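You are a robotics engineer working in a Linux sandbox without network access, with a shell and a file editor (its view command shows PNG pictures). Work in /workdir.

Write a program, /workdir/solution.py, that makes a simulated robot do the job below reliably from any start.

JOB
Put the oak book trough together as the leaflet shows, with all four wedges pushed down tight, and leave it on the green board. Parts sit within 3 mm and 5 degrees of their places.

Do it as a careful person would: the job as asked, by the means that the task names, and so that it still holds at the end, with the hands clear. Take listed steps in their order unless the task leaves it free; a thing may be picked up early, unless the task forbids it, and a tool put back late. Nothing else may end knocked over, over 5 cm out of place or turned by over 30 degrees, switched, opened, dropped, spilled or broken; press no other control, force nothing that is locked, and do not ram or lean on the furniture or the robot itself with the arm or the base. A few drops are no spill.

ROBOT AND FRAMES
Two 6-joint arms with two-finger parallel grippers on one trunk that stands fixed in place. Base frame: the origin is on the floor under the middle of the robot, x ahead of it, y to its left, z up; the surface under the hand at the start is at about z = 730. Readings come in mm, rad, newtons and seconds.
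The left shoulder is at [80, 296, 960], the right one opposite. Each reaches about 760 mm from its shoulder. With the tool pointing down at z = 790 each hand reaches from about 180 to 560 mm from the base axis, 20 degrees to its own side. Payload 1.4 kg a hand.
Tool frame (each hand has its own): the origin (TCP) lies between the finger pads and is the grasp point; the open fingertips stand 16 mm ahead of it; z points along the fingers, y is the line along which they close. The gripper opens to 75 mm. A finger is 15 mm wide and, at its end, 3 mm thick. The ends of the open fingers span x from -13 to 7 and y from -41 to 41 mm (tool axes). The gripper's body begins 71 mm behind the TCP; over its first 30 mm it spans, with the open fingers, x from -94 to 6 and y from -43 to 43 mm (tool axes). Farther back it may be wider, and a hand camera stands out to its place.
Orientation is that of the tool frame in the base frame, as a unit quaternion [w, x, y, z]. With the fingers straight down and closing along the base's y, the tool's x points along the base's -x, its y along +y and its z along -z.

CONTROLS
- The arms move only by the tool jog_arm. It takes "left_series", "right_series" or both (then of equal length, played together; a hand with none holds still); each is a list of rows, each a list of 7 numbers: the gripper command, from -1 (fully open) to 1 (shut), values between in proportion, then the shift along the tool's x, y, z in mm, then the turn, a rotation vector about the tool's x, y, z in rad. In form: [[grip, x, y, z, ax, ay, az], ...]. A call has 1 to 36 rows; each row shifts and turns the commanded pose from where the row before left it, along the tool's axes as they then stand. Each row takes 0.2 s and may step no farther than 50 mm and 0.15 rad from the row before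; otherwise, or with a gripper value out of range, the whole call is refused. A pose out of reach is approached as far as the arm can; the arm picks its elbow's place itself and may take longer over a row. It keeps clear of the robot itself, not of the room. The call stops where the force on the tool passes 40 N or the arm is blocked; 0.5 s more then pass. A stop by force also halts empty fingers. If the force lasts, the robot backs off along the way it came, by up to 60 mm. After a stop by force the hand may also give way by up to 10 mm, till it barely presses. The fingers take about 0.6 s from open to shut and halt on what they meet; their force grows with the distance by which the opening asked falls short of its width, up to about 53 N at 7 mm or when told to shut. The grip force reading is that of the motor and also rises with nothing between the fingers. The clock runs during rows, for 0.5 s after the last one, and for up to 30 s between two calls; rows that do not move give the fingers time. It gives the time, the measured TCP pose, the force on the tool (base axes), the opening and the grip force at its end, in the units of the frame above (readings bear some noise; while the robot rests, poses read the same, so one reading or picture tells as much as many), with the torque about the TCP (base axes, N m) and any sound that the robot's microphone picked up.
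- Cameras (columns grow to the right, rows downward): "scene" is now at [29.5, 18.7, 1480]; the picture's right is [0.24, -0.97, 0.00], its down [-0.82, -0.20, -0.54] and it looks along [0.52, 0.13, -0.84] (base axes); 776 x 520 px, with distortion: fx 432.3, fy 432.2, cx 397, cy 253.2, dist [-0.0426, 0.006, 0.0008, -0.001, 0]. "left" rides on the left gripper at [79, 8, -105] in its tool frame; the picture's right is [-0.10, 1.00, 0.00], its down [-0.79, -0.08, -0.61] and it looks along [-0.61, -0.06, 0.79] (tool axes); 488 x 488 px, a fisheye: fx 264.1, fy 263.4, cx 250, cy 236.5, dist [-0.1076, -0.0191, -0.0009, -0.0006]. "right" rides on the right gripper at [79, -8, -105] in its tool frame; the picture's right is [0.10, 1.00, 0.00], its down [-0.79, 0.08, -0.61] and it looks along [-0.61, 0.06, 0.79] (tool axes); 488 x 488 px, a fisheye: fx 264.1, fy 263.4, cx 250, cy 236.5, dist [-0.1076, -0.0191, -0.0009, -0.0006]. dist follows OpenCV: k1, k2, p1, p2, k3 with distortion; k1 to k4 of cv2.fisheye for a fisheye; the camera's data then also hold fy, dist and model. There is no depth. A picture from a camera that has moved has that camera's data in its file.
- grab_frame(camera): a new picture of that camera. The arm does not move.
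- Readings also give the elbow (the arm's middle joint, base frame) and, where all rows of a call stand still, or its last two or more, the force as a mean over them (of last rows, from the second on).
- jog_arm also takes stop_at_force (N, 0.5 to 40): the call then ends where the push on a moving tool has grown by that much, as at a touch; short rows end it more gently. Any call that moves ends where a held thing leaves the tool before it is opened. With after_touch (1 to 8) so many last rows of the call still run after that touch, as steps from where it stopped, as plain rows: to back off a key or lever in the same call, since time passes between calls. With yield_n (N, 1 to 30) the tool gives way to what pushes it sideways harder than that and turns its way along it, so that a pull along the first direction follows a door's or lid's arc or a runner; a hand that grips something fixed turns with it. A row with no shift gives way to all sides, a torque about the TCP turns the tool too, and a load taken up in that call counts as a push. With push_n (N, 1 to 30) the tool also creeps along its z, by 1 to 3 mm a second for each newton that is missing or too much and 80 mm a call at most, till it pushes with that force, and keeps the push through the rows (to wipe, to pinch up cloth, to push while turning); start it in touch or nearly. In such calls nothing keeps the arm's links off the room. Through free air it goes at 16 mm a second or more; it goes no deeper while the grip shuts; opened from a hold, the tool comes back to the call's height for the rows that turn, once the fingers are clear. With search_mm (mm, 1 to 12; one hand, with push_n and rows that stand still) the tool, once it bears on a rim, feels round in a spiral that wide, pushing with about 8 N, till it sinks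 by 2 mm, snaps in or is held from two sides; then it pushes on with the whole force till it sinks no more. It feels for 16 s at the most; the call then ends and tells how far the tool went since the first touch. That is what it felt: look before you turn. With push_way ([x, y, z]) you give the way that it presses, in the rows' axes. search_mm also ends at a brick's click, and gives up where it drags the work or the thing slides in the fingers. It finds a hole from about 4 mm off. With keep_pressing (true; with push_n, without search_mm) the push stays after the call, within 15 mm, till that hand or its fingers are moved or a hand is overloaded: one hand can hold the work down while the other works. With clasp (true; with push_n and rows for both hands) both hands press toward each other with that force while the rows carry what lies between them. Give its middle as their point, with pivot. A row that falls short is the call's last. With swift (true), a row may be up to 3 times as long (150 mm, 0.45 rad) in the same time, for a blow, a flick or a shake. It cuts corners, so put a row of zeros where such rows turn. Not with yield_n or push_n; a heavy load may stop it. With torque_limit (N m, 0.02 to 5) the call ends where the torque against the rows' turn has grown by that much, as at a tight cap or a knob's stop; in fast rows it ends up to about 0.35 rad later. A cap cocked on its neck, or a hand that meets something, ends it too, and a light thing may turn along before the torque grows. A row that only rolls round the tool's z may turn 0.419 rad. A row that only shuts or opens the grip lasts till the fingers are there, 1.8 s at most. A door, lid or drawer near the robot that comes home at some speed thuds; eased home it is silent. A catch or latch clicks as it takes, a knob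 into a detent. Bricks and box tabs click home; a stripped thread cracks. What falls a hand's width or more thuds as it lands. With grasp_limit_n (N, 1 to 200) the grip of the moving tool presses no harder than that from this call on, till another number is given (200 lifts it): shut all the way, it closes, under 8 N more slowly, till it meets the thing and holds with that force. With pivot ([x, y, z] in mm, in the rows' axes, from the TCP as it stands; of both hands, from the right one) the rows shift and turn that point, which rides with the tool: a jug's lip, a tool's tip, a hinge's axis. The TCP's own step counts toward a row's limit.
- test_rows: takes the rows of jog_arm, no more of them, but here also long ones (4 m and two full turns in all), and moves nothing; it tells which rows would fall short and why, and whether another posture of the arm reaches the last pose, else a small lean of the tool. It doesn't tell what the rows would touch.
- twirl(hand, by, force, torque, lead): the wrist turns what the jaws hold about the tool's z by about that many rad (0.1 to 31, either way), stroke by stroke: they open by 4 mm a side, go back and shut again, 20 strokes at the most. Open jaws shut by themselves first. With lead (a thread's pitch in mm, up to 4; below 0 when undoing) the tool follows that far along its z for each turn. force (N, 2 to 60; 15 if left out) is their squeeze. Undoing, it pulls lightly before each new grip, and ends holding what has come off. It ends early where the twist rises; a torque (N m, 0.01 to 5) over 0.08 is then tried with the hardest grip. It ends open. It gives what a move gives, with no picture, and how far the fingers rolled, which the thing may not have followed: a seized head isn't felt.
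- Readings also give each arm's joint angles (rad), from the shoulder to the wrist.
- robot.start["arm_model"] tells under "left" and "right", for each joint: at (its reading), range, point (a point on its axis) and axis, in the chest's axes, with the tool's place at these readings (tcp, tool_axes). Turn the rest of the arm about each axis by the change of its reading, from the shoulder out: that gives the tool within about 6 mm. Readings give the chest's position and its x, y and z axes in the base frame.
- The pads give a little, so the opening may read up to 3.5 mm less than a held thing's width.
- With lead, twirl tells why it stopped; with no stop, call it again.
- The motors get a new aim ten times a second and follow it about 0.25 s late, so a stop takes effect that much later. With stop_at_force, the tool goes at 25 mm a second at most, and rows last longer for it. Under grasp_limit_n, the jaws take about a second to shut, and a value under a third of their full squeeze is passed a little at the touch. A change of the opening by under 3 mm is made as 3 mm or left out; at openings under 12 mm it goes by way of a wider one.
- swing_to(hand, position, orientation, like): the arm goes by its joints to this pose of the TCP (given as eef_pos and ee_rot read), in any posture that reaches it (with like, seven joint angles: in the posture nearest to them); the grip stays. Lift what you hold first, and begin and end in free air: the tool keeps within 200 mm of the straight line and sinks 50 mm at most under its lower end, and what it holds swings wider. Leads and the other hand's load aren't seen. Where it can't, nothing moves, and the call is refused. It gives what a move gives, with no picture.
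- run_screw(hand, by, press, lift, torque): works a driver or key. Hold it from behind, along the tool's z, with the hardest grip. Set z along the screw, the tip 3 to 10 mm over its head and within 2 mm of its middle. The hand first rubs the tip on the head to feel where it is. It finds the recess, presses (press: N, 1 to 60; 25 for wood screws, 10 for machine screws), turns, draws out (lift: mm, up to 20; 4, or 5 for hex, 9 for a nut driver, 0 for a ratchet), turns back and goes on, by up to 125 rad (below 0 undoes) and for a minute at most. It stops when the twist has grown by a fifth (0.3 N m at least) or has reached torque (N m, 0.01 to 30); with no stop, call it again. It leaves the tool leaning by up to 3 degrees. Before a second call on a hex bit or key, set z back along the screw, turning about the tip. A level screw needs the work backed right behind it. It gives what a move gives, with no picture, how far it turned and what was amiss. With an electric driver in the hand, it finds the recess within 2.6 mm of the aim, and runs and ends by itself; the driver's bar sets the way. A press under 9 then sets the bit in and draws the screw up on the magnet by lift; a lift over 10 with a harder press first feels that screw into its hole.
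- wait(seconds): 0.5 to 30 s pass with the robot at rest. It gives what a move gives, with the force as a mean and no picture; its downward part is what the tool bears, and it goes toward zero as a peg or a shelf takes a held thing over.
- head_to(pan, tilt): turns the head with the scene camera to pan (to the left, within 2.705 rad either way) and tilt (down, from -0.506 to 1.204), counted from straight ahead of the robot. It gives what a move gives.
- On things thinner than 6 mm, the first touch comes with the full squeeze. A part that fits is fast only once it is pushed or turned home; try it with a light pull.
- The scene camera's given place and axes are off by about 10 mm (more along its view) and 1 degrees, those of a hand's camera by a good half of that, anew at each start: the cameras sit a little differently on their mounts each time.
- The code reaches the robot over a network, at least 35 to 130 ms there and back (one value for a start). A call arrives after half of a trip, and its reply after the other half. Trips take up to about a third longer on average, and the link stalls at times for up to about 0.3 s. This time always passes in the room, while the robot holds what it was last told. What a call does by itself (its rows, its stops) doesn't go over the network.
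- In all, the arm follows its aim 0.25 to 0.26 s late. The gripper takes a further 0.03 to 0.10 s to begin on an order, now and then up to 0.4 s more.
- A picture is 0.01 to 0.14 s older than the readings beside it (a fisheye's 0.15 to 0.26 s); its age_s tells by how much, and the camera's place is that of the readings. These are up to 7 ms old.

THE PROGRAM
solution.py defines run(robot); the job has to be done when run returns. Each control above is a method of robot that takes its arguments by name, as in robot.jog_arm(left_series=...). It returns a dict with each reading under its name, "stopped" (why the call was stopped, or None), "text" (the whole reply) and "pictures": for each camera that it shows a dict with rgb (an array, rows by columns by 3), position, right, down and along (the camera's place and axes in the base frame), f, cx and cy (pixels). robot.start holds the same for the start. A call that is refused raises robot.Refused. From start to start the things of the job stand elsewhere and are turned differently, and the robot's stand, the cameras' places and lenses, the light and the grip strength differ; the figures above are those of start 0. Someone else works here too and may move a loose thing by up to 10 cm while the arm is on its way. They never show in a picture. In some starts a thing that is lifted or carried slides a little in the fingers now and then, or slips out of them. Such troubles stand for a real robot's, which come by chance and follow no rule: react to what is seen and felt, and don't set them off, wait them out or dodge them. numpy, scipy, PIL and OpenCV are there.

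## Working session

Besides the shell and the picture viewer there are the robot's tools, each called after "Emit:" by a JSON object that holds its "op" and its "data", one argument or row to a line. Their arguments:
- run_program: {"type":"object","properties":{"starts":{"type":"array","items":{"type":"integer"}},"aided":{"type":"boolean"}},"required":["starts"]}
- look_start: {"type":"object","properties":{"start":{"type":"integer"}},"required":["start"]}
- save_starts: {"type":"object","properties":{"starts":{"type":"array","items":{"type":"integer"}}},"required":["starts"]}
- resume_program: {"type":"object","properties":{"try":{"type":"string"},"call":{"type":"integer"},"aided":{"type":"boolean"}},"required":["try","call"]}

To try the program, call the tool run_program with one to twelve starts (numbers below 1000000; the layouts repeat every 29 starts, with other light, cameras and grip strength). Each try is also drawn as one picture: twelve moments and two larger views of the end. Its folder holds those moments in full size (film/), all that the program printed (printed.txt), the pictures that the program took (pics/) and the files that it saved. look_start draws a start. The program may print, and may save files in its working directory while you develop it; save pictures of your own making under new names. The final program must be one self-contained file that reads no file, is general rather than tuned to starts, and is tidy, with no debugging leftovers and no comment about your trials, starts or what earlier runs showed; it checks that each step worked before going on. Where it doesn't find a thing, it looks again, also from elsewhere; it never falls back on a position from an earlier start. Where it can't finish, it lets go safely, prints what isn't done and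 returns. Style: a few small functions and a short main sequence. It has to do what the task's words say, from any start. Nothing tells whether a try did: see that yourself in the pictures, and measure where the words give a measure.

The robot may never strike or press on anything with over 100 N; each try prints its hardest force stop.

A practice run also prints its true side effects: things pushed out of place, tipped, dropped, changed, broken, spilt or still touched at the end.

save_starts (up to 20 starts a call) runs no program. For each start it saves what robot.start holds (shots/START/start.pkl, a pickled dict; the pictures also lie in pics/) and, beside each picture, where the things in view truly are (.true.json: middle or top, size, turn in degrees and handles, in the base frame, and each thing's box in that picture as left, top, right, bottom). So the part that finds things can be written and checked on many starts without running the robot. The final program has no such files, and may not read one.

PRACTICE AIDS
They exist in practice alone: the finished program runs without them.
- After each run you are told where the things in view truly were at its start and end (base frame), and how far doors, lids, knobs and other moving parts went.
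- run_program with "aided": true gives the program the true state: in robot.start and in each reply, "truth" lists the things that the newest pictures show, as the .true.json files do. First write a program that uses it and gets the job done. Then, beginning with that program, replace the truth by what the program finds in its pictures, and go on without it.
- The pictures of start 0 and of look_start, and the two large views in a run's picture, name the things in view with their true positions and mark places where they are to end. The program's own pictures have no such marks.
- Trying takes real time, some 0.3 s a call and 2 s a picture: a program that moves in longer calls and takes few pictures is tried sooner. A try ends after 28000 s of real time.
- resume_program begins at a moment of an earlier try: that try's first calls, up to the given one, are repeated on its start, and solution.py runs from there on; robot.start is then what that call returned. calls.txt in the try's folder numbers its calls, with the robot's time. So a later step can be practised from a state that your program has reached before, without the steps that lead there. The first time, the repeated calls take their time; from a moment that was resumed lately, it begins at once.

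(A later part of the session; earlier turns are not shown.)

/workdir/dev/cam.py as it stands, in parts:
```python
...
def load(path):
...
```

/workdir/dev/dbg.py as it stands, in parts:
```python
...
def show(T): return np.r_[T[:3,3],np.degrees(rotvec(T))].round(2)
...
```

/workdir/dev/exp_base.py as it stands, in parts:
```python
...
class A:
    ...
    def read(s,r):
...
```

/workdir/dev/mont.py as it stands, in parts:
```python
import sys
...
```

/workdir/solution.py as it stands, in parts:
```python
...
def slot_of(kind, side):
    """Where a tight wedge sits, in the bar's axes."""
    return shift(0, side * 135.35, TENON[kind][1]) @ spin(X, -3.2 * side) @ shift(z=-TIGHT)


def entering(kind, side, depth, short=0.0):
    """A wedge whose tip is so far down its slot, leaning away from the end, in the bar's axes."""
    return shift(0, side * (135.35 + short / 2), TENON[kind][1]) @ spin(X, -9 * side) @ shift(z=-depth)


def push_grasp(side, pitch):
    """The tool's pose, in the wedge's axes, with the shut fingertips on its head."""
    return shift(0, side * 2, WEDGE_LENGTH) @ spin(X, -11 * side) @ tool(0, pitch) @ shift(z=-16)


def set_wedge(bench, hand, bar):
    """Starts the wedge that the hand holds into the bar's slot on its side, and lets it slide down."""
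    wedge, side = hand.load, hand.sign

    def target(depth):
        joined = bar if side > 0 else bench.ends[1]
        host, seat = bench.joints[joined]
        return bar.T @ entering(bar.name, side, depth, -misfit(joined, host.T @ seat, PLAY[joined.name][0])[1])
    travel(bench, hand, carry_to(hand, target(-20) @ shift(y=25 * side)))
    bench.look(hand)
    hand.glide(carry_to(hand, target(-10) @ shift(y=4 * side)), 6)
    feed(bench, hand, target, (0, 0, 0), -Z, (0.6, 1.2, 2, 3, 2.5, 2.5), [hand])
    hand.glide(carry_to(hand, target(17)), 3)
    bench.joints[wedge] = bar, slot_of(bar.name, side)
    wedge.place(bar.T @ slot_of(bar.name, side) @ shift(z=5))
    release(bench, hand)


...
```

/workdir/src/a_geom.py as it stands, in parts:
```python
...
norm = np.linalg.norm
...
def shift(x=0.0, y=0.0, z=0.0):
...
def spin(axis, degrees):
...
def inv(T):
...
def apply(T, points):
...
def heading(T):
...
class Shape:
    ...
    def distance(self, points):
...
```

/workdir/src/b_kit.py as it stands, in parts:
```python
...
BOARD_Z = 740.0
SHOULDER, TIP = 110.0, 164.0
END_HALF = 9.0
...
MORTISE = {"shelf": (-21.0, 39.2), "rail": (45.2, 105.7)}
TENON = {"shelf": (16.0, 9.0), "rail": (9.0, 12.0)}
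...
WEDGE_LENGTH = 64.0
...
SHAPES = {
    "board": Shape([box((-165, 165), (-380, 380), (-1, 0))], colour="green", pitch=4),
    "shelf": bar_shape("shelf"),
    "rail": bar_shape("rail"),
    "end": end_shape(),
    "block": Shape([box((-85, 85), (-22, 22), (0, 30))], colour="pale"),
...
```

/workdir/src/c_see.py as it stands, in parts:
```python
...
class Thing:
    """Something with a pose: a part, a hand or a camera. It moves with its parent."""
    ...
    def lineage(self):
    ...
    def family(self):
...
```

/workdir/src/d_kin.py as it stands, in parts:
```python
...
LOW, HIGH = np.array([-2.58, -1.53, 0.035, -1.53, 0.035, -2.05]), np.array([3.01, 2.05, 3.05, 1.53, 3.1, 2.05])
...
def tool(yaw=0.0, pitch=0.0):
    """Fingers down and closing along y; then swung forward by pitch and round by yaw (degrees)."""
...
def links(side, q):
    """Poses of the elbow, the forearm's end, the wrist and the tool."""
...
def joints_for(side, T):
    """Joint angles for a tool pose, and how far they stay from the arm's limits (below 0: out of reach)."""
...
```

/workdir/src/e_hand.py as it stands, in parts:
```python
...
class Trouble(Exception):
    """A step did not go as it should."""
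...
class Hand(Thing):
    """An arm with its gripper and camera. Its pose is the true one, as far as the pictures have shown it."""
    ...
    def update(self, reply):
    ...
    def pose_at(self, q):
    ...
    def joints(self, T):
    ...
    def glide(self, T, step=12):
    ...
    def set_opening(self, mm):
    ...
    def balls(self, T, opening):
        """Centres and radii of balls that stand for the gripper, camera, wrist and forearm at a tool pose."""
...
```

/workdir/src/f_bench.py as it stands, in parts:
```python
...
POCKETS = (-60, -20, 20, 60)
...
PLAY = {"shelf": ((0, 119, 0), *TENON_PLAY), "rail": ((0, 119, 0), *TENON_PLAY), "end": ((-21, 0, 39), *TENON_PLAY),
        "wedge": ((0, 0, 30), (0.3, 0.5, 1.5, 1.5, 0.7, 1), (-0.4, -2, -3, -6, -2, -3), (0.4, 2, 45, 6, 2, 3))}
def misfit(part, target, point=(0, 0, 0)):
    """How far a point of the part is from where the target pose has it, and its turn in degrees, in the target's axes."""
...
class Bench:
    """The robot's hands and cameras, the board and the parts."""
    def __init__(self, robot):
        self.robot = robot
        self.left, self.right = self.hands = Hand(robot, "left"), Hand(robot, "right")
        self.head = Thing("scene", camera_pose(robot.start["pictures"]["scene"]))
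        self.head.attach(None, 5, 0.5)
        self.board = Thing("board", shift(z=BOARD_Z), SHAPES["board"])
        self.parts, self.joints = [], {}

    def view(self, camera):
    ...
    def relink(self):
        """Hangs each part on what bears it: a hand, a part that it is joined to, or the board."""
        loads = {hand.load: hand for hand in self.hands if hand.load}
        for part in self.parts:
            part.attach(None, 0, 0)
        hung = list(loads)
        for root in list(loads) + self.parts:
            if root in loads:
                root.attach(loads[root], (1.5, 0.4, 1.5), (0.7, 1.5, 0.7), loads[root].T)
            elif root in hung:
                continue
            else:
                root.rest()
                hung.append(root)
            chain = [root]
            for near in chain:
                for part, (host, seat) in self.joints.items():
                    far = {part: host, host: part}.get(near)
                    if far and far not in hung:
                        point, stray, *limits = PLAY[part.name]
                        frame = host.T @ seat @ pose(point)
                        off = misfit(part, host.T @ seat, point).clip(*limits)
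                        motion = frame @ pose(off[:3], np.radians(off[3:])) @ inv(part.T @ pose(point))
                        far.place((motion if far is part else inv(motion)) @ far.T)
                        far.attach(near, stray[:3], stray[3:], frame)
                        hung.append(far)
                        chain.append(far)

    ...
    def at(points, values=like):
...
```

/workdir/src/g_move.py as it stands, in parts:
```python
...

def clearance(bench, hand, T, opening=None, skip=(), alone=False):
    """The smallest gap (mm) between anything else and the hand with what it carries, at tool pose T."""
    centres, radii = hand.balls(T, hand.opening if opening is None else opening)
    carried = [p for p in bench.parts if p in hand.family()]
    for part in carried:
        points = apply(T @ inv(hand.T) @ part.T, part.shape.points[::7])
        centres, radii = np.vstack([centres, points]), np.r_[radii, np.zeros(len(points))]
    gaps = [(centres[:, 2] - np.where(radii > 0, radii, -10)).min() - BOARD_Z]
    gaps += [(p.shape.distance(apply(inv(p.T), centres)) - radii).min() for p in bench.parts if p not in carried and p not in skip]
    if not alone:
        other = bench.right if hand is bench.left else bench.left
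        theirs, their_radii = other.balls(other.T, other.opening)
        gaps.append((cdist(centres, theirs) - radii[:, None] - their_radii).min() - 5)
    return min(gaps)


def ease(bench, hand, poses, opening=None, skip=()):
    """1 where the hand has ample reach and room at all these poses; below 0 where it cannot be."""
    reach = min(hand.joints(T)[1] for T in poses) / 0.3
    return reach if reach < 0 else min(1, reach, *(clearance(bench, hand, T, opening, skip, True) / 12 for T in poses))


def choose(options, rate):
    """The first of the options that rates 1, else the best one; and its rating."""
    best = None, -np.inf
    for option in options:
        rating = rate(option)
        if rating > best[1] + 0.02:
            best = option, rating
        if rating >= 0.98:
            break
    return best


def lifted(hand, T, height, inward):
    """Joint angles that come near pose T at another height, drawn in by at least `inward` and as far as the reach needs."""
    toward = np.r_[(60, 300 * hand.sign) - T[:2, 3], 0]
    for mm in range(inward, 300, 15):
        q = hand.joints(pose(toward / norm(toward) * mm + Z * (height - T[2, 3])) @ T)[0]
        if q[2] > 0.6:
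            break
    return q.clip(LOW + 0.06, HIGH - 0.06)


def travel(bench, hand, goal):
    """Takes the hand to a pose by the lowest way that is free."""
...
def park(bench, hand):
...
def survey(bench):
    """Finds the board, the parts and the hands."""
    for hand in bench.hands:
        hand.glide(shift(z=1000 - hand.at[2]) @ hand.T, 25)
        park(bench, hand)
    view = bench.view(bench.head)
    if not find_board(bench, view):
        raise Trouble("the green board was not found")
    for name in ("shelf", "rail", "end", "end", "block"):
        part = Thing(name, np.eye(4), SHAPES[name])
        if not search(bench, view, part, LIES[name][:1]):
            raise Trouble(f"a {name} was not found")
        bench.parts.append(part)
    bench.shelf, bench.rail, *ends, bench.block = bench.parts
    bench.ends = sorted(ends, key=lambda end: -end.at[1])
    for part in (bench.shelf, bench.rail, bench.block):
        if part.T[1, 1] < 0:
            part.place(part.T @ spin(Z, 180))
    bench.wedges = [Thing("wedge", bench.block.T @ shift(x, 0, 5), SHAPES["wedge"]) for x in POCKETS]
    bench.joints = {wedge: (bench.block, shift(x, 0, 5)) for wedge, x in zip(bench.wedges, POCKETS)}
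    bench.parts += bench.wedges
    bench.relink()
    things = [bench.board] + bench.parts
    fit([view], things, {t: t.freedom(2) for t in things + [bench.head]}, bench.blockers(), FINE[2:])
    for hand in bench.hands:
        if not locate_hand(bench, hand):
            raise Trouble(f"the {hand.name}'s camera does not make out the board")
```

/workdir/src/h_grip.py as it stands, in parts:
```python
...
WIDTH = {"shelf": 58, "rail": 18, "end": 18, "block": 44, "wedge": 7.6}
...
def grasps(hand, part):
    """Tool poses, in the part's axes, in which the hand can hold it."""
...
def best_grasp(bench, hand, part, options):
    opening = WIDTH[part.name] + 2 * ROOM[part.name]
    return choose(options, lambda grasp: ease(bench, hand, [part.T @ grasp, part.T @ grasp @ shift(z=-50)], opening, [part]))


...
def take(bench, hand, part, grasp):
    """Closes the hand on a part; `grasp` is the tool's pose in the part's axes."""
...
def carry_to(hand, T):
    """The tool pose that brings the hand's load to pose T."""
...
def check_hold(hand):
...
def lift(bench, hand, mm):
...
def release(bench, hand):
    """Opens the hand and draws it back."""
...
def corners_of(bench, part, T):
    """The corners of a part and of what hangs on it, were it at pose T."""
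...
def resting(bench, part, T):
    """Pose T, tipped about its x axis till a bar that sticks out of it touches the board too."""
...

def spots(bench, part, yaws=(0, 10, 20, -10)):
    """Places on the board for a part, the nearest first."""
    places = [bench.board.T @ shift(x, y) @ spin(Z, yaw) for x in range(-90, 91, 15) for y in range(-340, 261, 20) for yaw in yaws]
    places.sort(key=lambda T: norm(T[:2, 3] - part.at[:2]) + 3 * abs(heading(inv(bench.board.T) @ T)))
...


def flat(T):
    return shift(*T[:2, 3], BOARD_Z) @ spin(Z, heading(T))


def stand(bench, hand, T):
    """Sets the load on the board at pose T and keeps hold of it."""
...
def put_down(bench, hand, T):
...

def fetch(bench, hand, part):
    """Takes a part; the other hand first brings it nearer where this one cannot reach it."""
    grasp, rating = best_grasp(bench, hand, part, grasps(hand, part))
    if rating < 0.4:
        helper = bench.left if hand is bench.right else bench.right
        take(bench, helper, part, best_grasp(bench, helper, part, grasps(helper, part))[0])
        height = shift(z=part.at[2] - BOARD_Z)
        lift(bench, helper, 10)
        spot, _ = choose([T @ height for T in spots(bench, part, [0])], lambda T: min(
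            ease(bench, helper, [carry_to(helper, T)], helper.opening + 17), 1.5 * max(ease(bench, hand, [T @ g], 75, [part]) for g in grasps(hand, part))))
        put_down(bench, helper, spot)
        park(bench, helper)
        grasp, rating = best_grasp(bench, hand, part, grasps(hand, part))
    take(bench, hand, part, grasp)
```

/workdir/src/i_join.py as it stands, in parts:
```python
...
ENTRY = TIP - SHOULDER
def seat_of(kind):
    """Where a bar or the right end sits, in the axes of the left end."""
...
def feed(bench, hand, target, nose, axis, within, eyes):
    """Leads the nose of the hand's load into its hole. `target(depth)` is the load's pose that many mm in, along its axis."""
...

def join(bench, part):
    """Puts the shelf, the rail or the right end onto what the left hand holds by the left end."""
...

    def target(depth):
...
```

```bash
cd /workdir; python3 - <<'EOF'
p='src/g_move.py'; s=open(p).read()
old=s[s.index("def clearance"):s.index("def lifted")]
new='''def clearance(bench, hand, T, opening=None, skip=(), alone=False):
    """The smallest gap (mm) between anything else and the hand with what it carries, at tool pose T."""
    centres, radii = hand.balls(T, hand.opening if opening is None else opening)
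    parts = [p for p in bench.parts if p not in skip]
    carried = [p for p in parts if p in hand.family()]
    for part in carried:
        points = apply(T @ inv(hand.T) @ part.T, part.shape.points[::7])
        centres, radii = np.vstack([centres, points]), np.r_[radii, np.zeros(len(points))]
    gaps = [(centres[:, 2] - np.where(radii > 0, radii, -12)).min() - BOARD_Z]
    gaps += [(p.shape.distance(apply(inv(p.T), centres)) - radii).min() for p in parts if p not in carried]
    if not alone:
        other = bench.other(hand)
        theirs, their_radii = other.balls(other.T, other.opening)
        gaps.append((cdist(centres, theirs) - radii[:, None] - their_radii).min() - 5)
    return min(gaps)


def ease(bench, hand, poses, opening=None, skip=()):
    """Ratings of the hand's reach and room at these poses: 1 or more is ample, below 0 it cannot be there."""
    yield from (hand.joints(T)[1] / 0.25 for T in poses)
    yield from (clearance(bench, hand, T, opening, skip, True) / 10 for T in poses)


def choose(options, ratings):
    """The first of the options whose ratings are all ample, else the one whose worst is best; and that rating."""
    best = None, -np.inf
    for option in options:
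        worst = 1
        for rating in ratings(option):
            worst = min(worst, rating)
            if worst < best[1] + 0.05:
                break
        else:
            best = option, worst
            if worst > 0.95:
                break
    return best


'''
s=s.replace(old,new)
s=s.replace("    bench.parts += bench.wedges\n","    bench.parts += bench.wedges\n")
s=s.replace('''            raise Trouble(f"the {hand.name}'s camera does not make out the board")''','''            raise Trouble(f"the {hand.name}'s camera does not make out the board")
    bench.block_home = bench.block.T''')
open(p,'w').write(s)

p='src/f_bench.py'; s=open(p).read()
s=s.replace('''        self.parts, self.joints = [], {}
''','''        self.parts, self.joints, self.pressed = [], {}, []

    def other(self, hand):
        return self.right if hand is self.left else self.left

    def short_of_home(self, part):
        """The part's misfit at its joint."""
        host, seat = self.joints[part]
        return misfit(part, host.T @ seat, PLAY[part.name][0])
''')
s=s.replace("off = misfit(part, host.T @ seat, point).clip(*limits)","off = self.short_of_home(part).clip(*limits)")
open(p,'w').write(s)

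p='src/h_grip.py'; s=open(p).read()
old=s[s.index("def fetch"):]
new='''def fetch(bench, hand, part):
    """Takes a part; the other hand first brings it nearer where this one cannot reach it."""
    if hand.load is part:
        return
    grasp, rating = best_grasp(bench, hand, part, grasps(hand, part))
    helper = bench.other(hand)
    if rating < 0.4 and not helper.load:
        take(bench, helper, part, best_grasp(bench, helper, part, grasps(helper, part))[0])

        def ratings(T):
            yield max(min(ease(bench, hand, [T @ g, T @ g @ shift(z=-65)], 75, [part])) for g in grasps(hand, part))
            yield from ease(bench, helper, [carry_to(helper, T)], helper.opening + 17)
        put_down(bench, helper, choose([T @ shift(z=part.at[2] - BOARD_Z) for T in spots(bench, part, [0])], ratings)[0])
        park(bench, helper)
        grasp, rating = best_grasp(bench, hand, part, grasps(hand, part))
    take(bench, hand, part, grasp)
'''
s=s.replace(old,new)
s=s.replace("[part.T @ grasp, part.T @ grasp @ shift(z=-50)], opening, [part]))","[part.T @ grasp, part.T @ grasp @ shift(z=-65)], opening, part.family()))")
old=s[s.index("def spots"):s.index("def flat")]
new='''def on_board(bench, points):
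    return (np.abs(apply(inv(bench.board.T), points)[:, :2]) < (162, 375)).all()


def spots(bench, part, yaws):
    """Places on the board for a part: where it is, then the others from the nearest on."""
    places = [bench.board.T @ shift(x, y) @ spin(Z, yaw) for x in range(-90, 91, 15) for y in range(-340, 261, 20) for yaw in yaws]
    places.sort(key=lambda T: norm(T[:2, 3] - part.at[:2]) + 3 * abs(heading(inv(part.T) @ T)))
    return [T for T in [flat(part.T)] + places if on_board(bench, corners_of(bench, part, T))]


'''
s=s.replace(old,new)
open(p,'w').write(s)

p='src/i_join.py'; s=open(p).read()
old=s[s.index("def join"):]
new='''def bring_together(bench, part):
    """With the part in the right hand and the left end in the left, takes both to where they can be joined and wedged."""
    (left, right), end = bench.hands, bench.ends[0]
    work = [p for p in bench.parts if p in end.family()]

    def lying(T):
        return T @ spin(X, -1) if part.name == "end" else resting(bench, end, T)

    def approach(T):
        return [carry_to(right, lying(T) @ seat_of(part.name) @ shift(y=-short)) for short in (0, ENTRY + 16 + max(0, T[1, 3] - end.at[1]))]

    def ratings(T):
        yield 1 if on_board(bench, apply(T @ seat_of(part.name), part.shape.corners)) else -1
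        if part.name == "end":
            for kind in MORTISE:
                yield from ease(bench, right, wedge_poses(T @ seat_of(kind), kind, -1), 22, work + [part])
        else:
            yield from (max(r, 0.6) for r in ease(bench, left, wedge_poses(T @ spin(X, 6) @ seat_of(part.name), part.name, 1), 22, work + [part]))
        yield from ease(bench, right, approach(T), skip=work)
        yield from ease(bench, left, [carry_to(left, lying(T))], skip=[part])
    site, rating = choose(spots(bench, end, (0, -10, 10, -20)), ratings)
    if rating < 0:
        raise Trouble(f"there is no room to put the {part.name} on")
    travel(bench, right, approach(site)[1])
    stand(bench, left, lying(site))


def join(bench, part):
    """Puts the shelf, the rail or the right end onto what the left hand holds by the left end."""
    (left, right), end = bench.hands, bench.ends[0]
    host = bench.shelf if part.name == "end" else end
    seat = seat_of(part.name) if host is end else inv(seat_of("shelf")) @ seat_of("end")
    nose = (0, TIP, 0) if host is end else (12, END_HALF, 72)

    def target(depth):
        return host.T @ seat @ shift(y=depth - ENTRY)
    fetch(bench, right, part)
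    if part not in bench.joints and right.standing:
        lift(bench, right, 8 if part.name == "end" else 25)
    fetch(bench, left, end)
    if part not in bench.joints:
        bring_together(bench, part)
        bench.look(left, right)
        right.glide(carry_to(right, target(-10)))
        feed(bench, right, target, nose, Y, (0.9, 2.5, 0.9, 2, 1.3, 2), bench.hands)
        right.glide(carry_to(right, target(30)), 5)
        bench.joints[part] = host, seat
    for beyond in (None, 3, 7, 10, 10):
        if beyond:
            right.glide(carry_to(right, target(ENTRY + beyond)), 5)
        bench.look(left, right)
        if bench.short_of_home(part)[1] > -0.8:
            break
    if part.name == "end":
        right.glide(shift(z=BOARD_Z - part.at[2]) @ right.T, 3)
    release(bench, right)
    if part.name == "end":
        release(bench, left)
'''
s=s.replace(old,new)
open(p,'w').write(s)
EOF
cat > src/j_wedge.py <<'EOF'


# ---------------------------------------------------------------- wedges

TIGHT = 45.0
LOW_GRASP = shift(0, -7, 42.5) @ tool(-90, -45)
HEAD_GRASP = {1: shift(0, 8, 65) @ tool(-90, 55), -1: shift(0, -8, 61) @ tool(90, 55)}


def slot_of(kind, side):
    """Where a tight wedge sits, in the bar's axes."""
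    return shift(0, side * 135.35, TENON[kind][1]) @ spin(X, -3.2 * side) @ shift(z=-TIGHT)


def entering(kind, side, depth, short=0.0):
    """A wedge whose tip is so far down its slot, leaning away from the end, in the bar's axes."""
    return shift(0, side * (135.35 + short / 2), TENON[kind][1]) @ spin(X, -9 * side) @ shift(z=-depth)


def fingertips_on(side, pitch):
    """The tool's pose, in the wedge's axes, with the shut fingertips on its head."""
    return shift(0, side * 2, WEDGE_LENGTH) @ spin(X, -11 * side) @ tool(0, pitch) @ shift(z=-16)


def wedge_poses(T, kind, side):
    """The tool poses that it takes to wedge a bar that lies at pose T."""
    grasp = HEAD_GRASP[side]
    return [T @ entering(kind, side, -20) @ shift(y=25 * side) @ grasp, T @ entering(kind, side, 17) @ grasp @ shift(z=-45),
            T @ entering(kind, side, 17) @ grasp, T @ slot_of(kind, side) @ fingertips_on(side, 35)]


def wedge_in(bench, host, side):
    return next((w for w, (h, seat) in bench.joints.items() if w.name == "wedge" and h is host and seat[1, 3] * side > 0), None)


def move_block(bench, T):
    fetch(bench, bench.right, bench.block)
    put_down(bench, bench.right, T)


def draw_wedge(bench, grasps_to_come):
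    """The right hand draws the nearest wedge from the block; it first turns the block its way where it has to."""
    right, block = bench.right, bench.block
    wedges = [w for w in bench.wedges if bench.joints.get(w, [None])[0] is block]

    def ratings(T):
        for wedge, grasp in zip(wedges, grasps_to_come):
            P = T @ inv(block.T) @ wedge.T @ grasp
            yield from ease(bench, right, [P, P @ shift(z=-65), shift(z=40) @ P], 22, block.family())
    if min(ratings(block.T)) < 0.5:
        fetch(bench, right, block)
        place, _ = choose(spots(bench, block, (-8, -16, -24, -35, 0)),
                          lambda T: itertools.chain(ratings(T), ease(bench, right, [carry_to(right, T)], 68)))
        move_block(bench, place)
    take(bench, right, wedges[0], grasps_to_come[0])
    del bench.joints[wedges[0]]
    lift(bench, right, 40)


def lay_by(bench, bar):
    """The left hand lays the work down where it can get at the bar's left slot."""
    left, end = bench.left, bench.ends[0]

    def ratings(T):
        return ease(bench, left, wedge_poses(T @ inv(end.T) @ bar.T, bar.name, 1), 22, end.family())
    if left.load is end or min(ratings(end.T)) < 0.2:
        fetch(bench, left, end)
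        place, _ = choose(spots(bench, end, (0, 10, 20)), lambda T: itertools.chain(
            (1.5 * r for r in ratings(resting(bench, end, T))), ease(bench, left, [carry_to(left, resting(bench, end, T))])))
        put_down(bench, left, place)


def hand_over(bench, giver, taker, grasp):
    wedge = giver.load
    places = [bench.board.T @ shift(x, y, z) @ spin(Z, yaw) for z in (70, 110, 160) for yaw in (0, 20, -20)
              for x in (-40, 0, -80, 40, -130) for y in (-100, -60, -140, -20, -180, 20, 60, -220)]
    place, _ = choose(places, lambda T: itertools.chain(
        ease(bench, giver, [carry_to(giver, T), carry_to(giver, T) @ shift(z=-45)]),
        ease(bench, taker, [T @ grasp, T @ grasp @ shift(z=-65)], 22, [wedge])))
    travel(bench, giver, carry_to(giver, place))
    bench.look(giver)
    check_hold(giver)
    take(bench, taker, wedge, grasp)
    taker.standing = False
    release(bench, giver)


def set_wedge(bench, hand, bar):
    """Starts the wedge that the hand holds into the bar's slot on its side, and lets it slide down."""
    wedge, side = hand.load, hand.sign

    def target(depth):
        return bar.T @ entering(bar.name, side, depth, -bench.short_of_home(bar if side > 0 else bench.ends[1])[1])
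    travel(bench, hand, carry_to(hand, target(-20) @ shift(y=25 * side)))
    bench.look(hand)
    hand.glide(carry_to(hand, target(-10) @ shift(y=4 * side)), 6)
    feed(bench, hand, target, (0, 0, 0), -Z, (0.6, 1.2, 2, 3, 2.5, 2.5), [hand])
    hand.glide(carry_to(hand, target(17)), 3)
    bench.joints[wedge] = bar, slot_of(bar.name, side)
    wedge.place(bar.T @ slot_of(bar.name, side) @ shift(z=4))
    release(bench, hand)


def push_wedge(bench, hand, wedge):
    """Pushes a wedge down with the shut fingertips."""
    hand.set_opening(0)
    grasp, _ = choose([fingertips_on(hand.sign, pitch) for pitch in (20, 35, 50)],
                      lambda g: (hand.joints(wedge.T @ g @ shift(z=-back))[1] / 0.25 for back in (0, 35)))
    travel(bench, hand, wedge.T @ grasp @ shift(z=-35))
    bench.look(hand)
    for newtons in (8, 15, 25):
        hand.glide(wedge.T @ grasp @ shift(z=-9), 5)
        bench.look(hand)
        hand.settle(wedge.T @ grasp @ shift(z=-3), 1.5)
        hand.press(-wedge.T[:3, 2], newtons)
        bench.look(hand)
        log('   pressed', newtons, 'tip', show(inv(wedge.T) @ hand.T @ shift(z=16))[:3], bench.short_of_home(wedge))
        hand.glide(hand.T @ shift(z=-25), 6)
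        bench.look(hand)
        log('   after', newtons, bench.short_of_home(wedge), bench.short_of_home(bench.shelf))
    bench.pressed.append(wedge)


def fasten(bench, hand, bar):
    """Wedges the bar on the hand's side."""
    left, right = bench.hands
    if not wedge_in(bench, bar, hand.sign):
        if not any(h.load in bench.wedges for h in bench.hands):
            draw_wedge(bench, [LOW_GRASP if side > 0 else HEAD_GRASP[side] for side in (1, -1)
                               for host in (bench.shelf, bench.rail) if not wedge_in(bench, host, side)])
        if hand.load not in bench.wedges:
            lay_by(bench, bar)
            hand_over(bench, right, left, HEAD_GRASP[1])
        set_wedge(bench, hand, bar)
    push_wedge(bench, hand, wedge_in(bench, bar, hand.sign))
EOF
cat > src/z_main.py <<'EOF'


# ---------------------------------------------------------------- the job


def open_steps(bench):
    """What is still to do, in the leaflet's order: words, function and arguments."""
    bars = bench.shelf, bench.rail
    for part, hand, wedged in ((bench.shelf, bench.left, bars[:1]), (bench.rail, bench.left, bars[1:]), (bench.ends[1], bench.right, bars)):
        if part not in bench.joints or bench.short_of_home(part)[1] < -3.5:
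            yield f"putting the {part.name} on", join, part
        for bar in wedged:
            if wedge_in(bench, bar, hand.sign) not in bench.pressed:
                yield f"wedging the {bar.name} on the {hand.side}", fasten, hand, bar
    if norm(bench.block.at - bench.block_home[:3, 3]) > 25 or abs(heading(inv(bench.block_home) @ bench.block.T)) > 18:
        yield "putting the wedge block back", move_block, bench.block_home


def recover(bench):
    raise Trouble("no recovery")


def run(robot):
    bench = Bench(robot)
    survey(bench)
    for _ in range(20):
        steps = list(open_steps(bench))
        if not steps:
            break
        _, step, *arguments = steps[0]
        step(bench, *arguments)
    for hand in bench.hands:
        park(bench, hand)
EOF
cat > dev/dry.py <<'EOF'
# ideal-robot dry run: checks the planning for reach and collisions
exec(open('/workdir/dev/lib.py').read())
exec(compile(open('/workdir/src/z_main.py').read(),'z_main','exec'))
B=pickle.load(open('/workdir/dev/boards.pkl','rb'))
V=len(sys.argv)==2
def log(*a): pass
class Dry:
    def __init__(s,k): s.start=pickle.load(open('/workdir/shots/%d/start.pkl'%k,'rb'))
S={}
def setq(h,q):
    h.q=np.array(q); h.place(h.pose_at(h.q))
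    for s,f in h.fingers.items(): f.place(h.T@shift(y=s*h.opening/2))
def ctx():
    f=sys._getframe(2); n=[]
    while f:
        if f.f_code.co_name not in('glide','follow','<module>','run','<lambda>','settle','dry'): n.append(f.f_code.co_name)
        f=f.f_back
    return '/'.join(n[::-1])
def follow(h,path):
    b=S['b']; c=ctx(); S['t']+=0.2*len(path)+0.9
    m=min(joints_for(h.side,links(h.side,q)[-1])[1] for q in path); m=min(m,min(min((q-LOW).min(),(HIGH-q).min()) for q in path))
    skip=[]
    contact=not c.endswith('travel')
    if contact and h.load: skip=list(h.load.family())
    o=b.other(h)
    g=min(clearance(b,h,h.pose_at(q),skip=skip,alone=contact and 'hand_over' in c) for q in path) if b.parts else 99
    if V: print('  %-50s %s n=%d reach %.2f gap %.1f'%(c,h.side[0],len(path),m,g),show(h.pose_at(path[-1]))[:3].round())
    if m<0.055: S['w'].append('%s %s reach %.2f'%(c,h.side[0],m))
    if g<(2.5 if contact else 4): S['w'].append('%s %s gap %.1f'%(c,h.side[0],g))
    setq(h,path[-1])
Hand.follow=follow
def settle(h,T,*a,**k): S['t']+=2; follow(h,[h.joints(T)[0]])
Hand.settle=settle
def setop(h,mm):
    f=sys._getframe(1); S['t']+=1.2
    h.opening=max(mm,WIDTH[f.f_locals['part'].name]-1) if f.f_code.co_name=='take' else mm; setq(h,h.q)
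Hand.set_opening=setop
def press(h,*a): S['t']+=4
Hand.press=press
def look(b,*hands):
    b.relink(); S['t']+=0.7; S['p']+=len(hands)
    for p in b.parts:
        p.found=1
        if p in b.joints and p.name=='wedge' and b.joints[p][0] is not b.block: p.place(b.joints[p][0].T@b.joints[p][1])
    if S['b'].ends[1] in b.joints and not b.left.load and not b.right.load:
        e=b.ends[0]; mo=flat(e.T)@inv(e.T); root=e.lineage()[-1]; root.place(mo@root.T); b.ends[1].place(e.T@seat_of('end'))
    return 1
Bench.look=look
_sh=Bench.short_of_home
def survey(b):
    S['b']=b; T=B[S['k']]; b.board.place(T)
    for n,P in (('shelf',shift(35,0,9)),('rail',shift(-105,0,22)),('end',shift(30,245)),('end',shift(30,-245)),('block',shift(0,-335))): b.parts.append(Thing(n,T@P,SHAPES[n]))
    b.shelf,b.rail,*b.ends,b.block=b.parts
    b.wedges=[Thing('wedge',b.block.T@shift(x,0,5),SHAPES['wedge']) for x in POCKETS]
    b.joints={w:(b.block,shift(x,0,5)) for w,x in zip(b.wedges,POCKETS)}; b.parts+=b.wedges; b.relink(); b.block_home=T@shift(0,-335)
    for h in b.hands: setq(h,h.joints(shift(290,440*h.sign,1000)@tool(-45*h.sign,25))[0])
    if 'tweak' in S: S['tweak'](b)
_choose=choose
def choose(o,r):
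    x=_choose(o,r); c=sys._getframe(1).f_code.co_name
    if V: print('   choose',c,'%.2f'%x[1],show(inv(S['b'].board.T)@x[0]).round() if c not in('best_grasp','push_wedge') else '')
    if x[1]<0.5: S['w'].append('choose %s %.2f'%(c,x[1]))
    return x
def dry(k):
    S.update(k=k,t=0,p=0,w=[]); t=time.time()
    try: run(Dry(k))
    except Trouble as e:
        import traceback; S['w'].append('TROUBLE %s in %s'%(e,[f.name for f in traceback.extract_tb(e.__traceback__)][2:]))
    print(k,B[k][:2,3].round(),'t=%d pics=%d cpu=%d'%(S['t'],S['p'],time.time()-t),'; '.join(dict.fromkeys(S['w'])),flush=True)
if __name__=='__main__':
    for k in (map(int,sys.argv[1:]) if sys.argv[1:] else range(29)): dry(k)
EOF
python3 dev/dry.py 4 2>&1 | cut -c1-220 | head -230
```

```text
   choose best_grasp 1.00 
  join/fetch/take/travel                             r n=28 reach 0.07 gap 35.8 [479. -82. 814.]
  join/fetch/take                                    r n=4 reach 0.61 gap 8.5 [479. -63. 782.]
  join/fetch/take                                    r n=1 reach 0.61 gap 8.5 [479. -62. 780.]
  join/fetch/take                                    r n=2 reach 0.59 gap 8.5 [479. -50. 761.]
  join/fetch/take                                    r n=1 reach 0.59 gap 8.5 [479. -49. 758.]
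  join/lift                                          r n=4 reach 0.57 gap 18.9 [479. -49. 783.]
   choose best_grasp 1.00 
  join/fetch/take/travel                             l n=21 reach 0.23 gap 32.7 [419. 221. 891.]
  join/fetch/take                                    l n=4 reach 0.87 gap 14.0 [440. 221. 861.]
  join/fetch/take                                    l n=1 reach 0.89 gap 14.0 [442. 221. 858.]
  join/fetch/take                                    l n=2 reach 0.90 gap 14.0 [454. 221. 840.]
  join/fetch/take                                    l n=1 reach 0.91 gap 14.0 [456. 221. 838.]
   choose bring_together 0.98 [ 60. 200.   0.   0.   0.   0.]
  join/bring_together/travel                         r n=1 reach 0.52 gap 42.2 [483. -38. 788.]
  join/bring_together/stand/lift                     l n=2 reach 0.92 gap 68.4 [456. 221. 846.]
  join/bring_together/stand/travel                   l n=5 reach 0.93 gap 16.0 [486. 176. 845.]
  join/bring_together/stand                          l n=3 reach 1.10 gap 34.4 [486. 176. 839.]
  join/bring_together/stand                          l n=1 reach 1.11 gap 33.7 [486. 176. 838.]
  join                                               r n=1 reach 0.50 gap 42.8 [483. -32. 788.]
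  join/feed/aim                                      r n=1 reach 0.48 gap 42.8 [483. -25. 788.]
  join/feed/aim                                      r n=1 reach 0.48 gap 42.8 [483. -22. 788.]
  join/feed/aim                                      r n=1 reach 0.47 gap 42.8 [483. -19. 788.]
  join/feed/aim                                      r n=1 reach 0.46 gap 42.8 [483. -15. 788.]
  join                                               r n=5 reach 0.38 gap 42.8 [483.   8. 788.]
  join                                               r n=6 reach 0.29 gap 37.8 [483.  35. 788.]
  join/release                                       r n=1 reach 0.29 gap -8.4 [483.  35. 788.]
  join/release                                       r n=4 reach 0.30 gap 8.5 [483.  12. 827.]
   choose best_grasp 1.00 
  fasten/draw_wedge/fetch/take/travel                r n=31 reach 0.09 gap 24.4 [ 356. -359.  820.]
  fasten/draw_wedge/fetch/take                       r n=4 reach 0.56 gap 12.0 [ 375. -359.  788.]
  fasten/draw_wedge/fetch/take                       r n=1 reach 0.58 gap 12.0 [ 376. -359.  786.]
  fasten/draw_wedge/fetch/take                       r n=2 reach 0.60 gap 12.0 [ 388. -359.  767.]
  fasten/draw_wedge/fetch/take                       r n=1 reach 0.62 gap 12.0 [ 389. -359.  764.]
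   choose draw_wedge 1.00 [ -60. -300.    0.    0.    0.  -35.]
  fasten/draw_wedge/move_block/put_down/stand/lift   r n=2 reach 0.62 gap 22.6 [ 389. -359.  772.]
  fasten/draw_wedge/move_block/put_down/stand/travel r n=27 reach 0.26 gap 19.0 [ 339. -292.  771.]
  fasten/draw_wedge/move_block/put_down/stand        r n=3 reach 0.46 gap 19.6 [ 339. -292.  765.]
  fasten/draw_wedge/move_block/put_down/stand        r n=1 reach 0.46 gap 18.6 [ 339. -292.  764.]
  fasten/draw_wedge/move_block/put_down/release      r n=1 reach 0.46 gap 12.0 [ 339. -292.  764.]
  fasten/draw_wedge/move_block/put_down/release      r n=4 reach 0.45 gap 12.0 [ 321. -280.  803.]
  fasten/draw_wedge/take/travel                      r n=38 reach 0.43 gap 5.7 [ 304. -333.  833.]
  fasten/draw_wedge/take                             r n=4 reach 0.47 gap 7.0 [ 319. -312.  807.]
  fasten/draw_wedge/take                             r n=1 reach 0.47 gap 7.0 [ 321. -310.  805.]
  fasten/draw_wedge/take                             r n=2 reach 0.43 gap 3.4 [ 330. -297.  790.]
  fasten/draw_wedge/take                             r n=1 reach 0.41 gap 1.2 [ 331. -295.  788.]
  fasten/draw_wedge/lift                             r n=6 reach 0.41 gap 33.6 [ 331. -295.  828.]
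   choose lay_by 1.00 [ 60. 200.   0.   0.   0.   0.]
  fasten/lay_by/put_down/stand                       l n=1 reach 1.11 gap 80.3 [486. 176. 838.]
  fasten/lay_by/put_down/stand                       l n=12 reach 1.04 gap 80.4 [486. 165. 838.]
  fasten/lay_by/put_down/release                     l n=1 reach 1.04 gap 11.9 [486. 165. 838.]
  fasten/lay_by/put_down/release                     l n=4 reach 1.05 gap 14.0 [460. 161. 875.]
   choose hand_over 1.00 [ -80. -100.   70.    0.    0.    0.]
  fasten/hand_over/travel                            r n=23 reach 0.39 gap -12.6 [ 364. -131.  852.]
  fasten/hand_over/take/travel                       l n=22 reach 0.85 gap 26.0 [364. -63. 912.]
  fasten/hand_over/take                              l n=4 reach 0.86 gap 13.3 [364. -93. 891.]
  fasten/hand_over/take                              l n=1 reach 0.89 gap 11.0 [364. -96. 889.]
  fasten/hand_over/take                              l n=2 reach 0.91 gap 7.0 [ 364. -114.  877.]
  fasten/hand_over/take                              l n=1 reach 0.92 gap 7.0 [ 364. -116.  875.]
  fasten/hand_over/release                           r n=1 reach 0.39 gap 19.6 [ 364. -131.  852.]
  fasten/hand_over/release                           r n=4 reach 0.42 gap 7.0 [ 364. -163.  884.]
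  fasten/set_wedge/travel                            l n=28 reach 0.17 gap 15.3 [483. 224. 874.]
  fasten/set_wedge                                   l n=4 reach 0.32 gap 13.5 [483. 202. 865.]
  fasten/set_wedge/feed                              l n=2 reach 0.40 gap 9.1 [483. 198. 862.]
  fasten/set_wedge/feed/aim                          l n=1 reach 0.41 gap 8.4 [483. 198. 858.]
  fasten/set_wedge/feed/aim                          l n=1 reach 0.41 gap 8.0 [483. 198. 856.]
  fasten/set_wedge/feed/aim                          l n=1 reach 0.41 gap 7.5 [483. 198. 852.]
  fasten/set_wedge/feed/aim                          l n=1 reach 0.42 gap 6.9 [483. 198. 848.]
  fasten/set_wedge                                   l n=4 reach 0.42 gap 5.3 [483. 197. 838.]
  fasten/set_wedge/release                           l n=1 reach 0.42 gap -8.1 [483. 197. 838.]
  fasten/set_wedge/release                           l n=4 reach 0.25 gap 15.4 [483. 235. 862.]
   choose push_wedge 1.00 
  fasten/push_wedge/travel                           l n=26 reach 0.33 gap 15.0 [466. 194. 857.]
  fasten/push_wedge                                  l n=6 reach 0.91 gap 8.5 [474. 191. 833.]
  fasten/push_wedge                                  l n=1 reach 0.90 gap 3.8 [476. 190. 827.]
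  fasten/push_wedge                                  l n=5 reach 0.91 gap 7.6 [468. 193. 851.]
  fasten/push_wedge                                  l n=4 reach 0.91 gap 8.5 [474. 191. 833.]
  fasten/push_wedge                                  l n=1 reach 0.90 gap 3.8 [476. 190. 827.]
  fasten/push_wedge                                  l n=5 reach 0.91 gap 7.6 [468. 193. 851.]
  fasten/push_wedge                                  l n=4 reach 0.91 gap 8.5 [474. 191. 833.]
  fasten/push_wedge                                  l n=1 reach 0.90 gap 3.8 [476. 190. 827.]
  fasten/push_wedge                                  l n=5 reach 0.91 gap 7.6 [468. 193. 851.]
   choose best_grasp 1.00 
  join/fetch/take/travel                             r n=40 reach 0.53 gap 20.0 [339. -91. 821.]
  join/fetch/take                                    r n=4 reach 0.80 gap 11.0 [339. -67. 792.]
  join/fetch/take                                    r n=1 reach 0.81 gap 11.0 [339. -65. 790.]
  join/fetch/take                                    r n=2 reach 0.82 gap 11.0 [339. -51. 773.]
  join/fetch/take                                    r n=1 reach 0.83 gap 11.0 [339. -49. 771.]
  join/lift                                          r n=4 reach 0.83 gap 32.5 [339. -49. 796.]
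   choose best_grasp 1.00 
  join/fetch/take/travel                             l n=5 reach 0.95 gap -2.2 [449. 159. 891.]
  join/fetch/take                                    l n=4 reach 1.07 gap 14.0 [470. 163. 861.]
  join/fetch/take                                    l n=1 reach 1.07 gap 14.0 [472. 163. 859.]
  join/fetch/take                                    l n=2 reach 1.04 gap 14.0 [484. 165. 841.]
  join/fetch/take                                    l n=1 reach 1.04 gap 14.0 [486. 165. 838.]
   choose bring_together 1.00 [ 15. 160.   0.   0.   0.   0.]
  join/bring_together/travel                         r n=13 reach 0.59 gap 15.2 [504. -89. 831.]
  join/bring_together/stand/lift                     l n=2 reach 1.03 gap 44.6 [486. 165. 846.]
  join/bring_together/stand/travel                   l n=5 reach 1.03 gap 16.8 [441. 125. 845.]
  join/bring_together/stand                          l n=3 reach 1.09 gap 33.1 [441. 125. 839.]
  join/bring_together/stand                          l n=1 reach 1.08 gap 33.1 [441. 125. 838.]
  join                                               r n=1 reach 0.59 gap 22.8 [504. -83. 832.]
  join/feed/aim                                      r n=1 reach 0.58 gap 29.7 [504. -77. 833.]
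  join/feed/aim                                      r n=1 reach 0.58 gap 32.2 [504. -74. 833.]
  join/feed/aim                                      r n=1 reach 0.57 gap 35.7 [504. -71. 833.]
  join/feed/aim                                      r n=1 reach 0.57 gap 39.7 [504. -67. 834.]
  join                                               r n=5 reach 0.54 gap 44.2 [504. -44. 836.]
  join                                               r n=6 reach 0.49 gap 49.7 [504. -17. 839.]
  join/release                                       r n=1 reach 0.49 gap -8.4 [504. -17. 839.]
  join/release                                       r n=4 reach 0.49 gap 11.0 [504. -49. 870.]
  fasten/draw_wedge/take/travel                      r n=35 reach 0.42 gap 21.0 [ 337. -356.  873.]
  fasten/draw_wedge/take                             r n=4 reach 0.53 gap 7.0 [ 352. -334.  847.]
  fasten/draw_wedge/take                             r n=1 reach 0.52 gap 7.0 [ 353. -333.  845.]
  fasten/draw_wedge/take                             r n=2 reach 0.43 gap 3.4 [ 362. -320.  830.]
  fasten/draw_wedge/take                             r n=1 reach 0.42 gap 1.2 [ 364. -318.  828.]
  fasten/draw_wedge/lift                             r n=6 reach 0.42 gap 30.7 [ 364. -318.  868.]
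   choose lay_by 1.00 [ 15. 160.   0.   0.   0.  -0.]
  fasten/lay_by/put_down/stand                       l n=12 reach 1.00 gap 92.2 [441. 136. 838.]
  fasten/lay_by/put_down/stand                       l n=12 reach 1.01 gap 92.1 [441. 125. 838.]
  fasten/lay_by/put_down/release                     l n=1 reach 1.08 gap 11.9 [441. 125. 838.]
  fasten/lay_by/put_down/release                     l n=4 reach 1.07 gap 14.0 [415. 121. 875.]
   choose hand_over 1.00 [-40. -60.  70.   0.   0.  20.]
  fasten/hand_over/travel                            r n=27 reach 0.06 gap -10.1 [406. -91. 852.]
  fasten/hand_over/take/travel                       l n=18 reach 0.97 gap 26.0 [383. -26. 912.]
  fasten/hand_over/take                              l n=4 reach 0.99 gap 13.3 [393. -55. 891.]
  fasten/hand_over/take                              l n=1 reach 1.05 gap 11.0 [394. -57. 889.]
  fasten/hand_over/take                              l n=2 reach 1.08 gap 7.0 [400. -74. 877.]
  fasten/hand_over/take                              l n=1 reach 1.10 gap 7.0 [401. -76. 875.]
  fasten/hand_over/release                           r n=1 reach 0.60 gap 17.0 [406. -91. 852.]
  fasten/hand_over/release                           r n=4 reach 0.41 gap 7.0 [ 417. -120.  884.]
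  fasten/set_wedge/travel                            l n=29 reach 0.14 gap 15.3 [504. 176. 943.]
  fasten/set_wedge                                   l n=4 reach 0.33 gap 41.6 [504. 155. 934.]
  fasten/set_wedge/feed                              l n=2 reach 0.43 gap 39.3 [504. 150. 931.]
  fasten/set_wedge/feed/aim                          l n=1 reach 0.46 gap 35.3 [504. 150. 927.]
  fasten/set_wedge/feed/aim                          l n=1 reach 0.47 gap 32.8 [504. 150. 925.]
  fasten/set_wedge/feed/aim                          l n=1 reach 0.48 gap 29.4 [504. 150. 921.]
  fasten/set_wedge/feed/aim                          l n=1 reach 0.49 gap 25.4 [504. 150. 917.]
  fasten/set_wedge                                   l n=4 reach 0.50 gap 15.6 [504. 149. 907.]
  fasten/set_wedge/release                           l n=1 reach 0.52 gap -5.2 [504. 149. 907.]
  fasten/set_wedge/release                           l n=4 reach 0.29 gap 16.5 [504. 187. 931.]
   choose push_wedge 1.00 
  fasten/push_wedge/travel                           l n=25 reach 0.30 gap 26.5 [487. 147. 926.]
  fasten/push_wedge                                  l n=6 reach 0.56 gap 8.5 [496. 143. 902.]
  fasten/push_wedge                                  l n=1 reach 0.57 gap 3.8 [498. 143. 897.]
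  fasten/push_wedge                                  l n=5 reach 0.56 gap 7.6 [489. 146. 920.]
  fasten/push_wedge                                  l n=4 reach 0.56 gap 8.5 [496. 143. 902.]
  fasten/push_wedge                                  l n=1 reach 0.57 gap 3.8 [498. 143. 897.]
  fasten/push_wedge                                  l n=5 reach 0.56 gap 7.6 [489. 146. 920.]
  fasten/push_wedge                                  l n=4 reach 0.56 gap 8.5 [496. 143. 902.]
  fasten/push_wedge                                  l n=1 reach 0.57 gap 3.8 [498. 143. 897.]
  fasten/push_wedge                                  l n=5 reach 0.56 gap 7.6 [489. 146. 920.]
   choose best_grasp 1.00 
  join/fetch/take/travel                             r n=24 reach 0.29 gap 18.2 [ 419. -269.  891.]
  join/fetch/take                                    r n=4 reach 0.83 gap 14.0 [ 440. -269.  861.]
  join/fetch/take                                    r n=1 reach 0.85 gap 14.0 [ 442. -269.  858.]
  join/fetch/take                                    r n=2 reach 0.86 gap 14.0 [ 454. -269.  840.]
  join/fetch/take                                    r n=1 reach 0.88 gap 14.0 [ 456. -269.  838.]
  join/lift                                          r n=2 reach 0.88 gap 19.0 [ 456. -269.  846.]
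   choose best_grasp 1.00 
  join/fetch/take/travel                             l n=10 reach 0.56 gap 23.9 [404. 119. 891.]
  join/fetch/take                                    l n=4 reach 1.07 gap 14.0 [425. 123. 861.]
  join/fetch/take                                    l n=1 reach 1.07 gap 14.0 [427. 123. 859.]
  join/fetch/take                                    l n=2 reach 1.08 gap 14.0 [439. 125. 841.]
  join/fetch/take                                    l n=1 reach 1.08 gap 14.0 [441. 125. 838.]
   choose bring_together 1.00 [ 30. 160.   0.   0.   0.   0.]
  join/bring_together/travel                         r n=6 reach 0.89 gap 11.9 [ 456. -170.  843.]
  join/bring_together/stand/lift                     l n=2 reach 1.09 gap 96.1 [441. 125. 846.]
  join/bring_together/stand/travel                   l n=2 reach 1.06 gap 9.0 [456. 138. 845.]
  join/bring_together/stand                          l n=3 reach 1.05 gap 93.7 [456. 138. 839.]
  join/bring_together/stand                          l n=1 reach 1.05 gap 92.7 [456. 138. 838.]
  join                                               r n=1 reach 1.02 gap 32.7 [ 456. -164.  843.]
  join/feed/aim                                      r n=1 reach 1.03 gap 32.7 [ 456. -157.  843.]
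  join/feed/aim                                      r n=1 reach 1.04 gap 32.7 [ 456. -155.  843.]
  join/feed/aim                                      r n=1 reach 1.04 gap 32.7 [ 456. -151.  843.]
  join/feed/aim                                      r n=1 reach 1.05 gap 32.7 [ 456. -147.  843.]
  join                                               r n=5 reach 1.06 gap 32.7 [ 456. -124.  843.]
  join                                               r n=6 reach 1.04 gap 32.7 [456. -97. 842.]
  join                                               r n=2 reach 1.05 gap 28.6 [456. -97. 838.]
  join/release                                       r n=1 reach 1.05 gap -3.5 [456. -97. 838.]
  join/release                                       r n=4 reach 1.06 gap 10.9 [430. -97. 875.]
  join/release                                       l n=1 reach 1.05 gap 10.4 [456. 138. 838.]
  join/release                                       l n=4 reach 1.01 gap 14.0 [430. 138. 875.]
  fasten/draw_wedge/take/travel                      r n=33 reach 0.42 gap 20.4 [ 365. -386.  923.]
  fasten/draw_wedge/take                             r n=4 reach 0.49 gap 12.3 [ 383. -361.  902.]
  fasten/draw_wedge/take                             r n=1 reach 0.58 gap 11.1 [ 384. -359.  900.]
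  fasten/draw_wedge/take                             r n=2 reach 0.59 gap 7.0 [ 394. -344.  888.]
  fasten/draw_wedge/take                             r n=1 reach 0.59 gap 7.0 [ 396. -342.  886.]
  fasten/draw_wedge/lift                             r n=6 reach 0.59 gap 133.1 [ 396. -342.  926.]
  fasten/set_wedge/travel                            r n=18 reach 0.32 gap -10.3 [ 453. -164.  863.]
  fasten/set_wedge                                   r n=4 reach 0.42 gap 12.9 [ 453. -141.  856.]
  fasten/set_wedge/feed                              r n=2 reach 0.42 gap 8.4 [ 453. -137.  854.]
  fasten/set_wedge/feed/aim                          r n=1 reach 0.43 gap 7.8 [ 453. -136.  850.]
  fasten/set_wedge/feed/aim                          r n=1 reach 0.43 gap 7.4 [ 453. -136.  848.]
  fasten/set_wedge/feed/aim                          r n=1 reach 0.43 gap 6.9 [ 453. -135.  844.]
  fasten/set_wedge/feed/aim                          r n=1 reach 0.43 gap 6.2 [ 453. -135.  840.]
  fasten/set_wedge                                   r n=4 reach 0.43 gap 4.7 [ 453. -133.  830.]
  fasten/set_wedge/release                           r n=1 reach 0.43 gap -8.9 [ 453. -133.  830.]
  fasten/set_wedge/release                           r n=4 reach 0.42 gap 13.7 [ 453. -174.  850.]
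   choose push_wedge 1.00 
  fasten/push_wedge/travel                           r n=35 reach 0.38 gap 14.1 [ 436. -133.  854.]
  fasten/push_wedge                                  r n=6 reach 1.02 gap 8.5 [ 444. -127.  830.]
  fasten/push_wedge                                  r n=1 reach 1.02 gap 3.8 [ 446. -126.  824.]
  fasten/push_wedge                                  r n=5 reach 1.02 gap 7.6 [ 438. -132.  847.]
  fasten/push_wedge                                  r n=4 reach 1.02 gap 8.5 [ 444. -127.  830.]
  fasten/push_wedge                                  r n=1 reach 1.02 gap 3.8 [ 446. -126.  824.]
  fasten/push_wedge                                  r n=5 reach 1.02 gap 7.6 [ 438. -132.  847.]
  fasten/push_wedge                                  r n=4 reach 1.02 gap 8.5 [ 444. -127.  830.]
  fasten/push_wedge                                  r n=1 reach 1.02 gap 3.8 [ 446. -126.  824.]
  fasten/push_wedge                                  r n=5 reach 1.02 gap 7.6 [ 438. -132.  847.]
  fasten/draw_wedge/take/travel                      r n=40 reach 0.06 gap 9.8 [ 398. -409.  963.]
  fasten/draw_wedge/take                             r n=4 reach 0.41 gap 12.3 [ 415. -384.  942.]
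  fasten/draw_wedge/take                             r n=1 reach 0.58 gap 11.1 [ 417. -382.  940.]
  fasten/draw_wedge/take                             r n=2 reach 0.58 gap 7.0 [ 427. -367.  928.]
  fasten/draw_wedge/take                             r n=1 reach 0.59 gap 7.0 [ 429. -365.  926.]
  fasten/draw_wedge/lift                             r n=6 reach 0.58 gap 173.1 [ 429. -365.  966.]
  fasten/set_wedge/travel                            r n=21 reach 0.06 gap -8.4 [ 519. -164.  933.]
  fasten/set_wedge                                   r n=4 reach 0.37 gap 37.6 [ 519. -141.  926.]
  fasten/set_wedge/feed                              r n=2 reach 0.42 gap 35.3 [ 519. -137.  924.]
  fasten/set_wedge/feed/aim                          r n=1 reach 0.42 gap 31.4 [ 519. -136.  920.]
  fasten/set_wedge/feed/aim                          r n=1 reach 0.42 gap 28.9 [ 519. -136.  917.]
  fasten/set_wedge/feed/aim                          r n=1 reach 0.42 gap 25.4 [ 519. -135.  914.]
  fasten/set_wedge/feed/aim                          r n=1 reach 0.42 gap 21.5 [ 519. -135.  910.]
  fasten/set_wedge                                   r n=4 reach 0.42 gap 11.6 [ 519. -133.  900.]
  fasten/set_wedge/release                           r n=1 reach 0.43 gap -5.2 [ 519. -133.  900.]
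  fasten/set_wedge/release                           r n=4 reach 0.33 gap 13.7 [ 519. -174.  920.]
   choose push_wedge 1.00 
  fasten/push_wedge/travel                           r n=25 reach 0.34 gap 25.7 [ 502. -133.  923.]
  fasten/push_wedge                                  r n=6 reach 0.52 gap 8.5 [ 511. -127.  899.]
  fasten/push_wedge                                  r n=1 reach 0.52 gap 3.8 [ 513. -126.  894.]
  fasten/push_wedge                                  r n=5 reach 0.52 gap 7.6 [ 504. -132.  917.]
```

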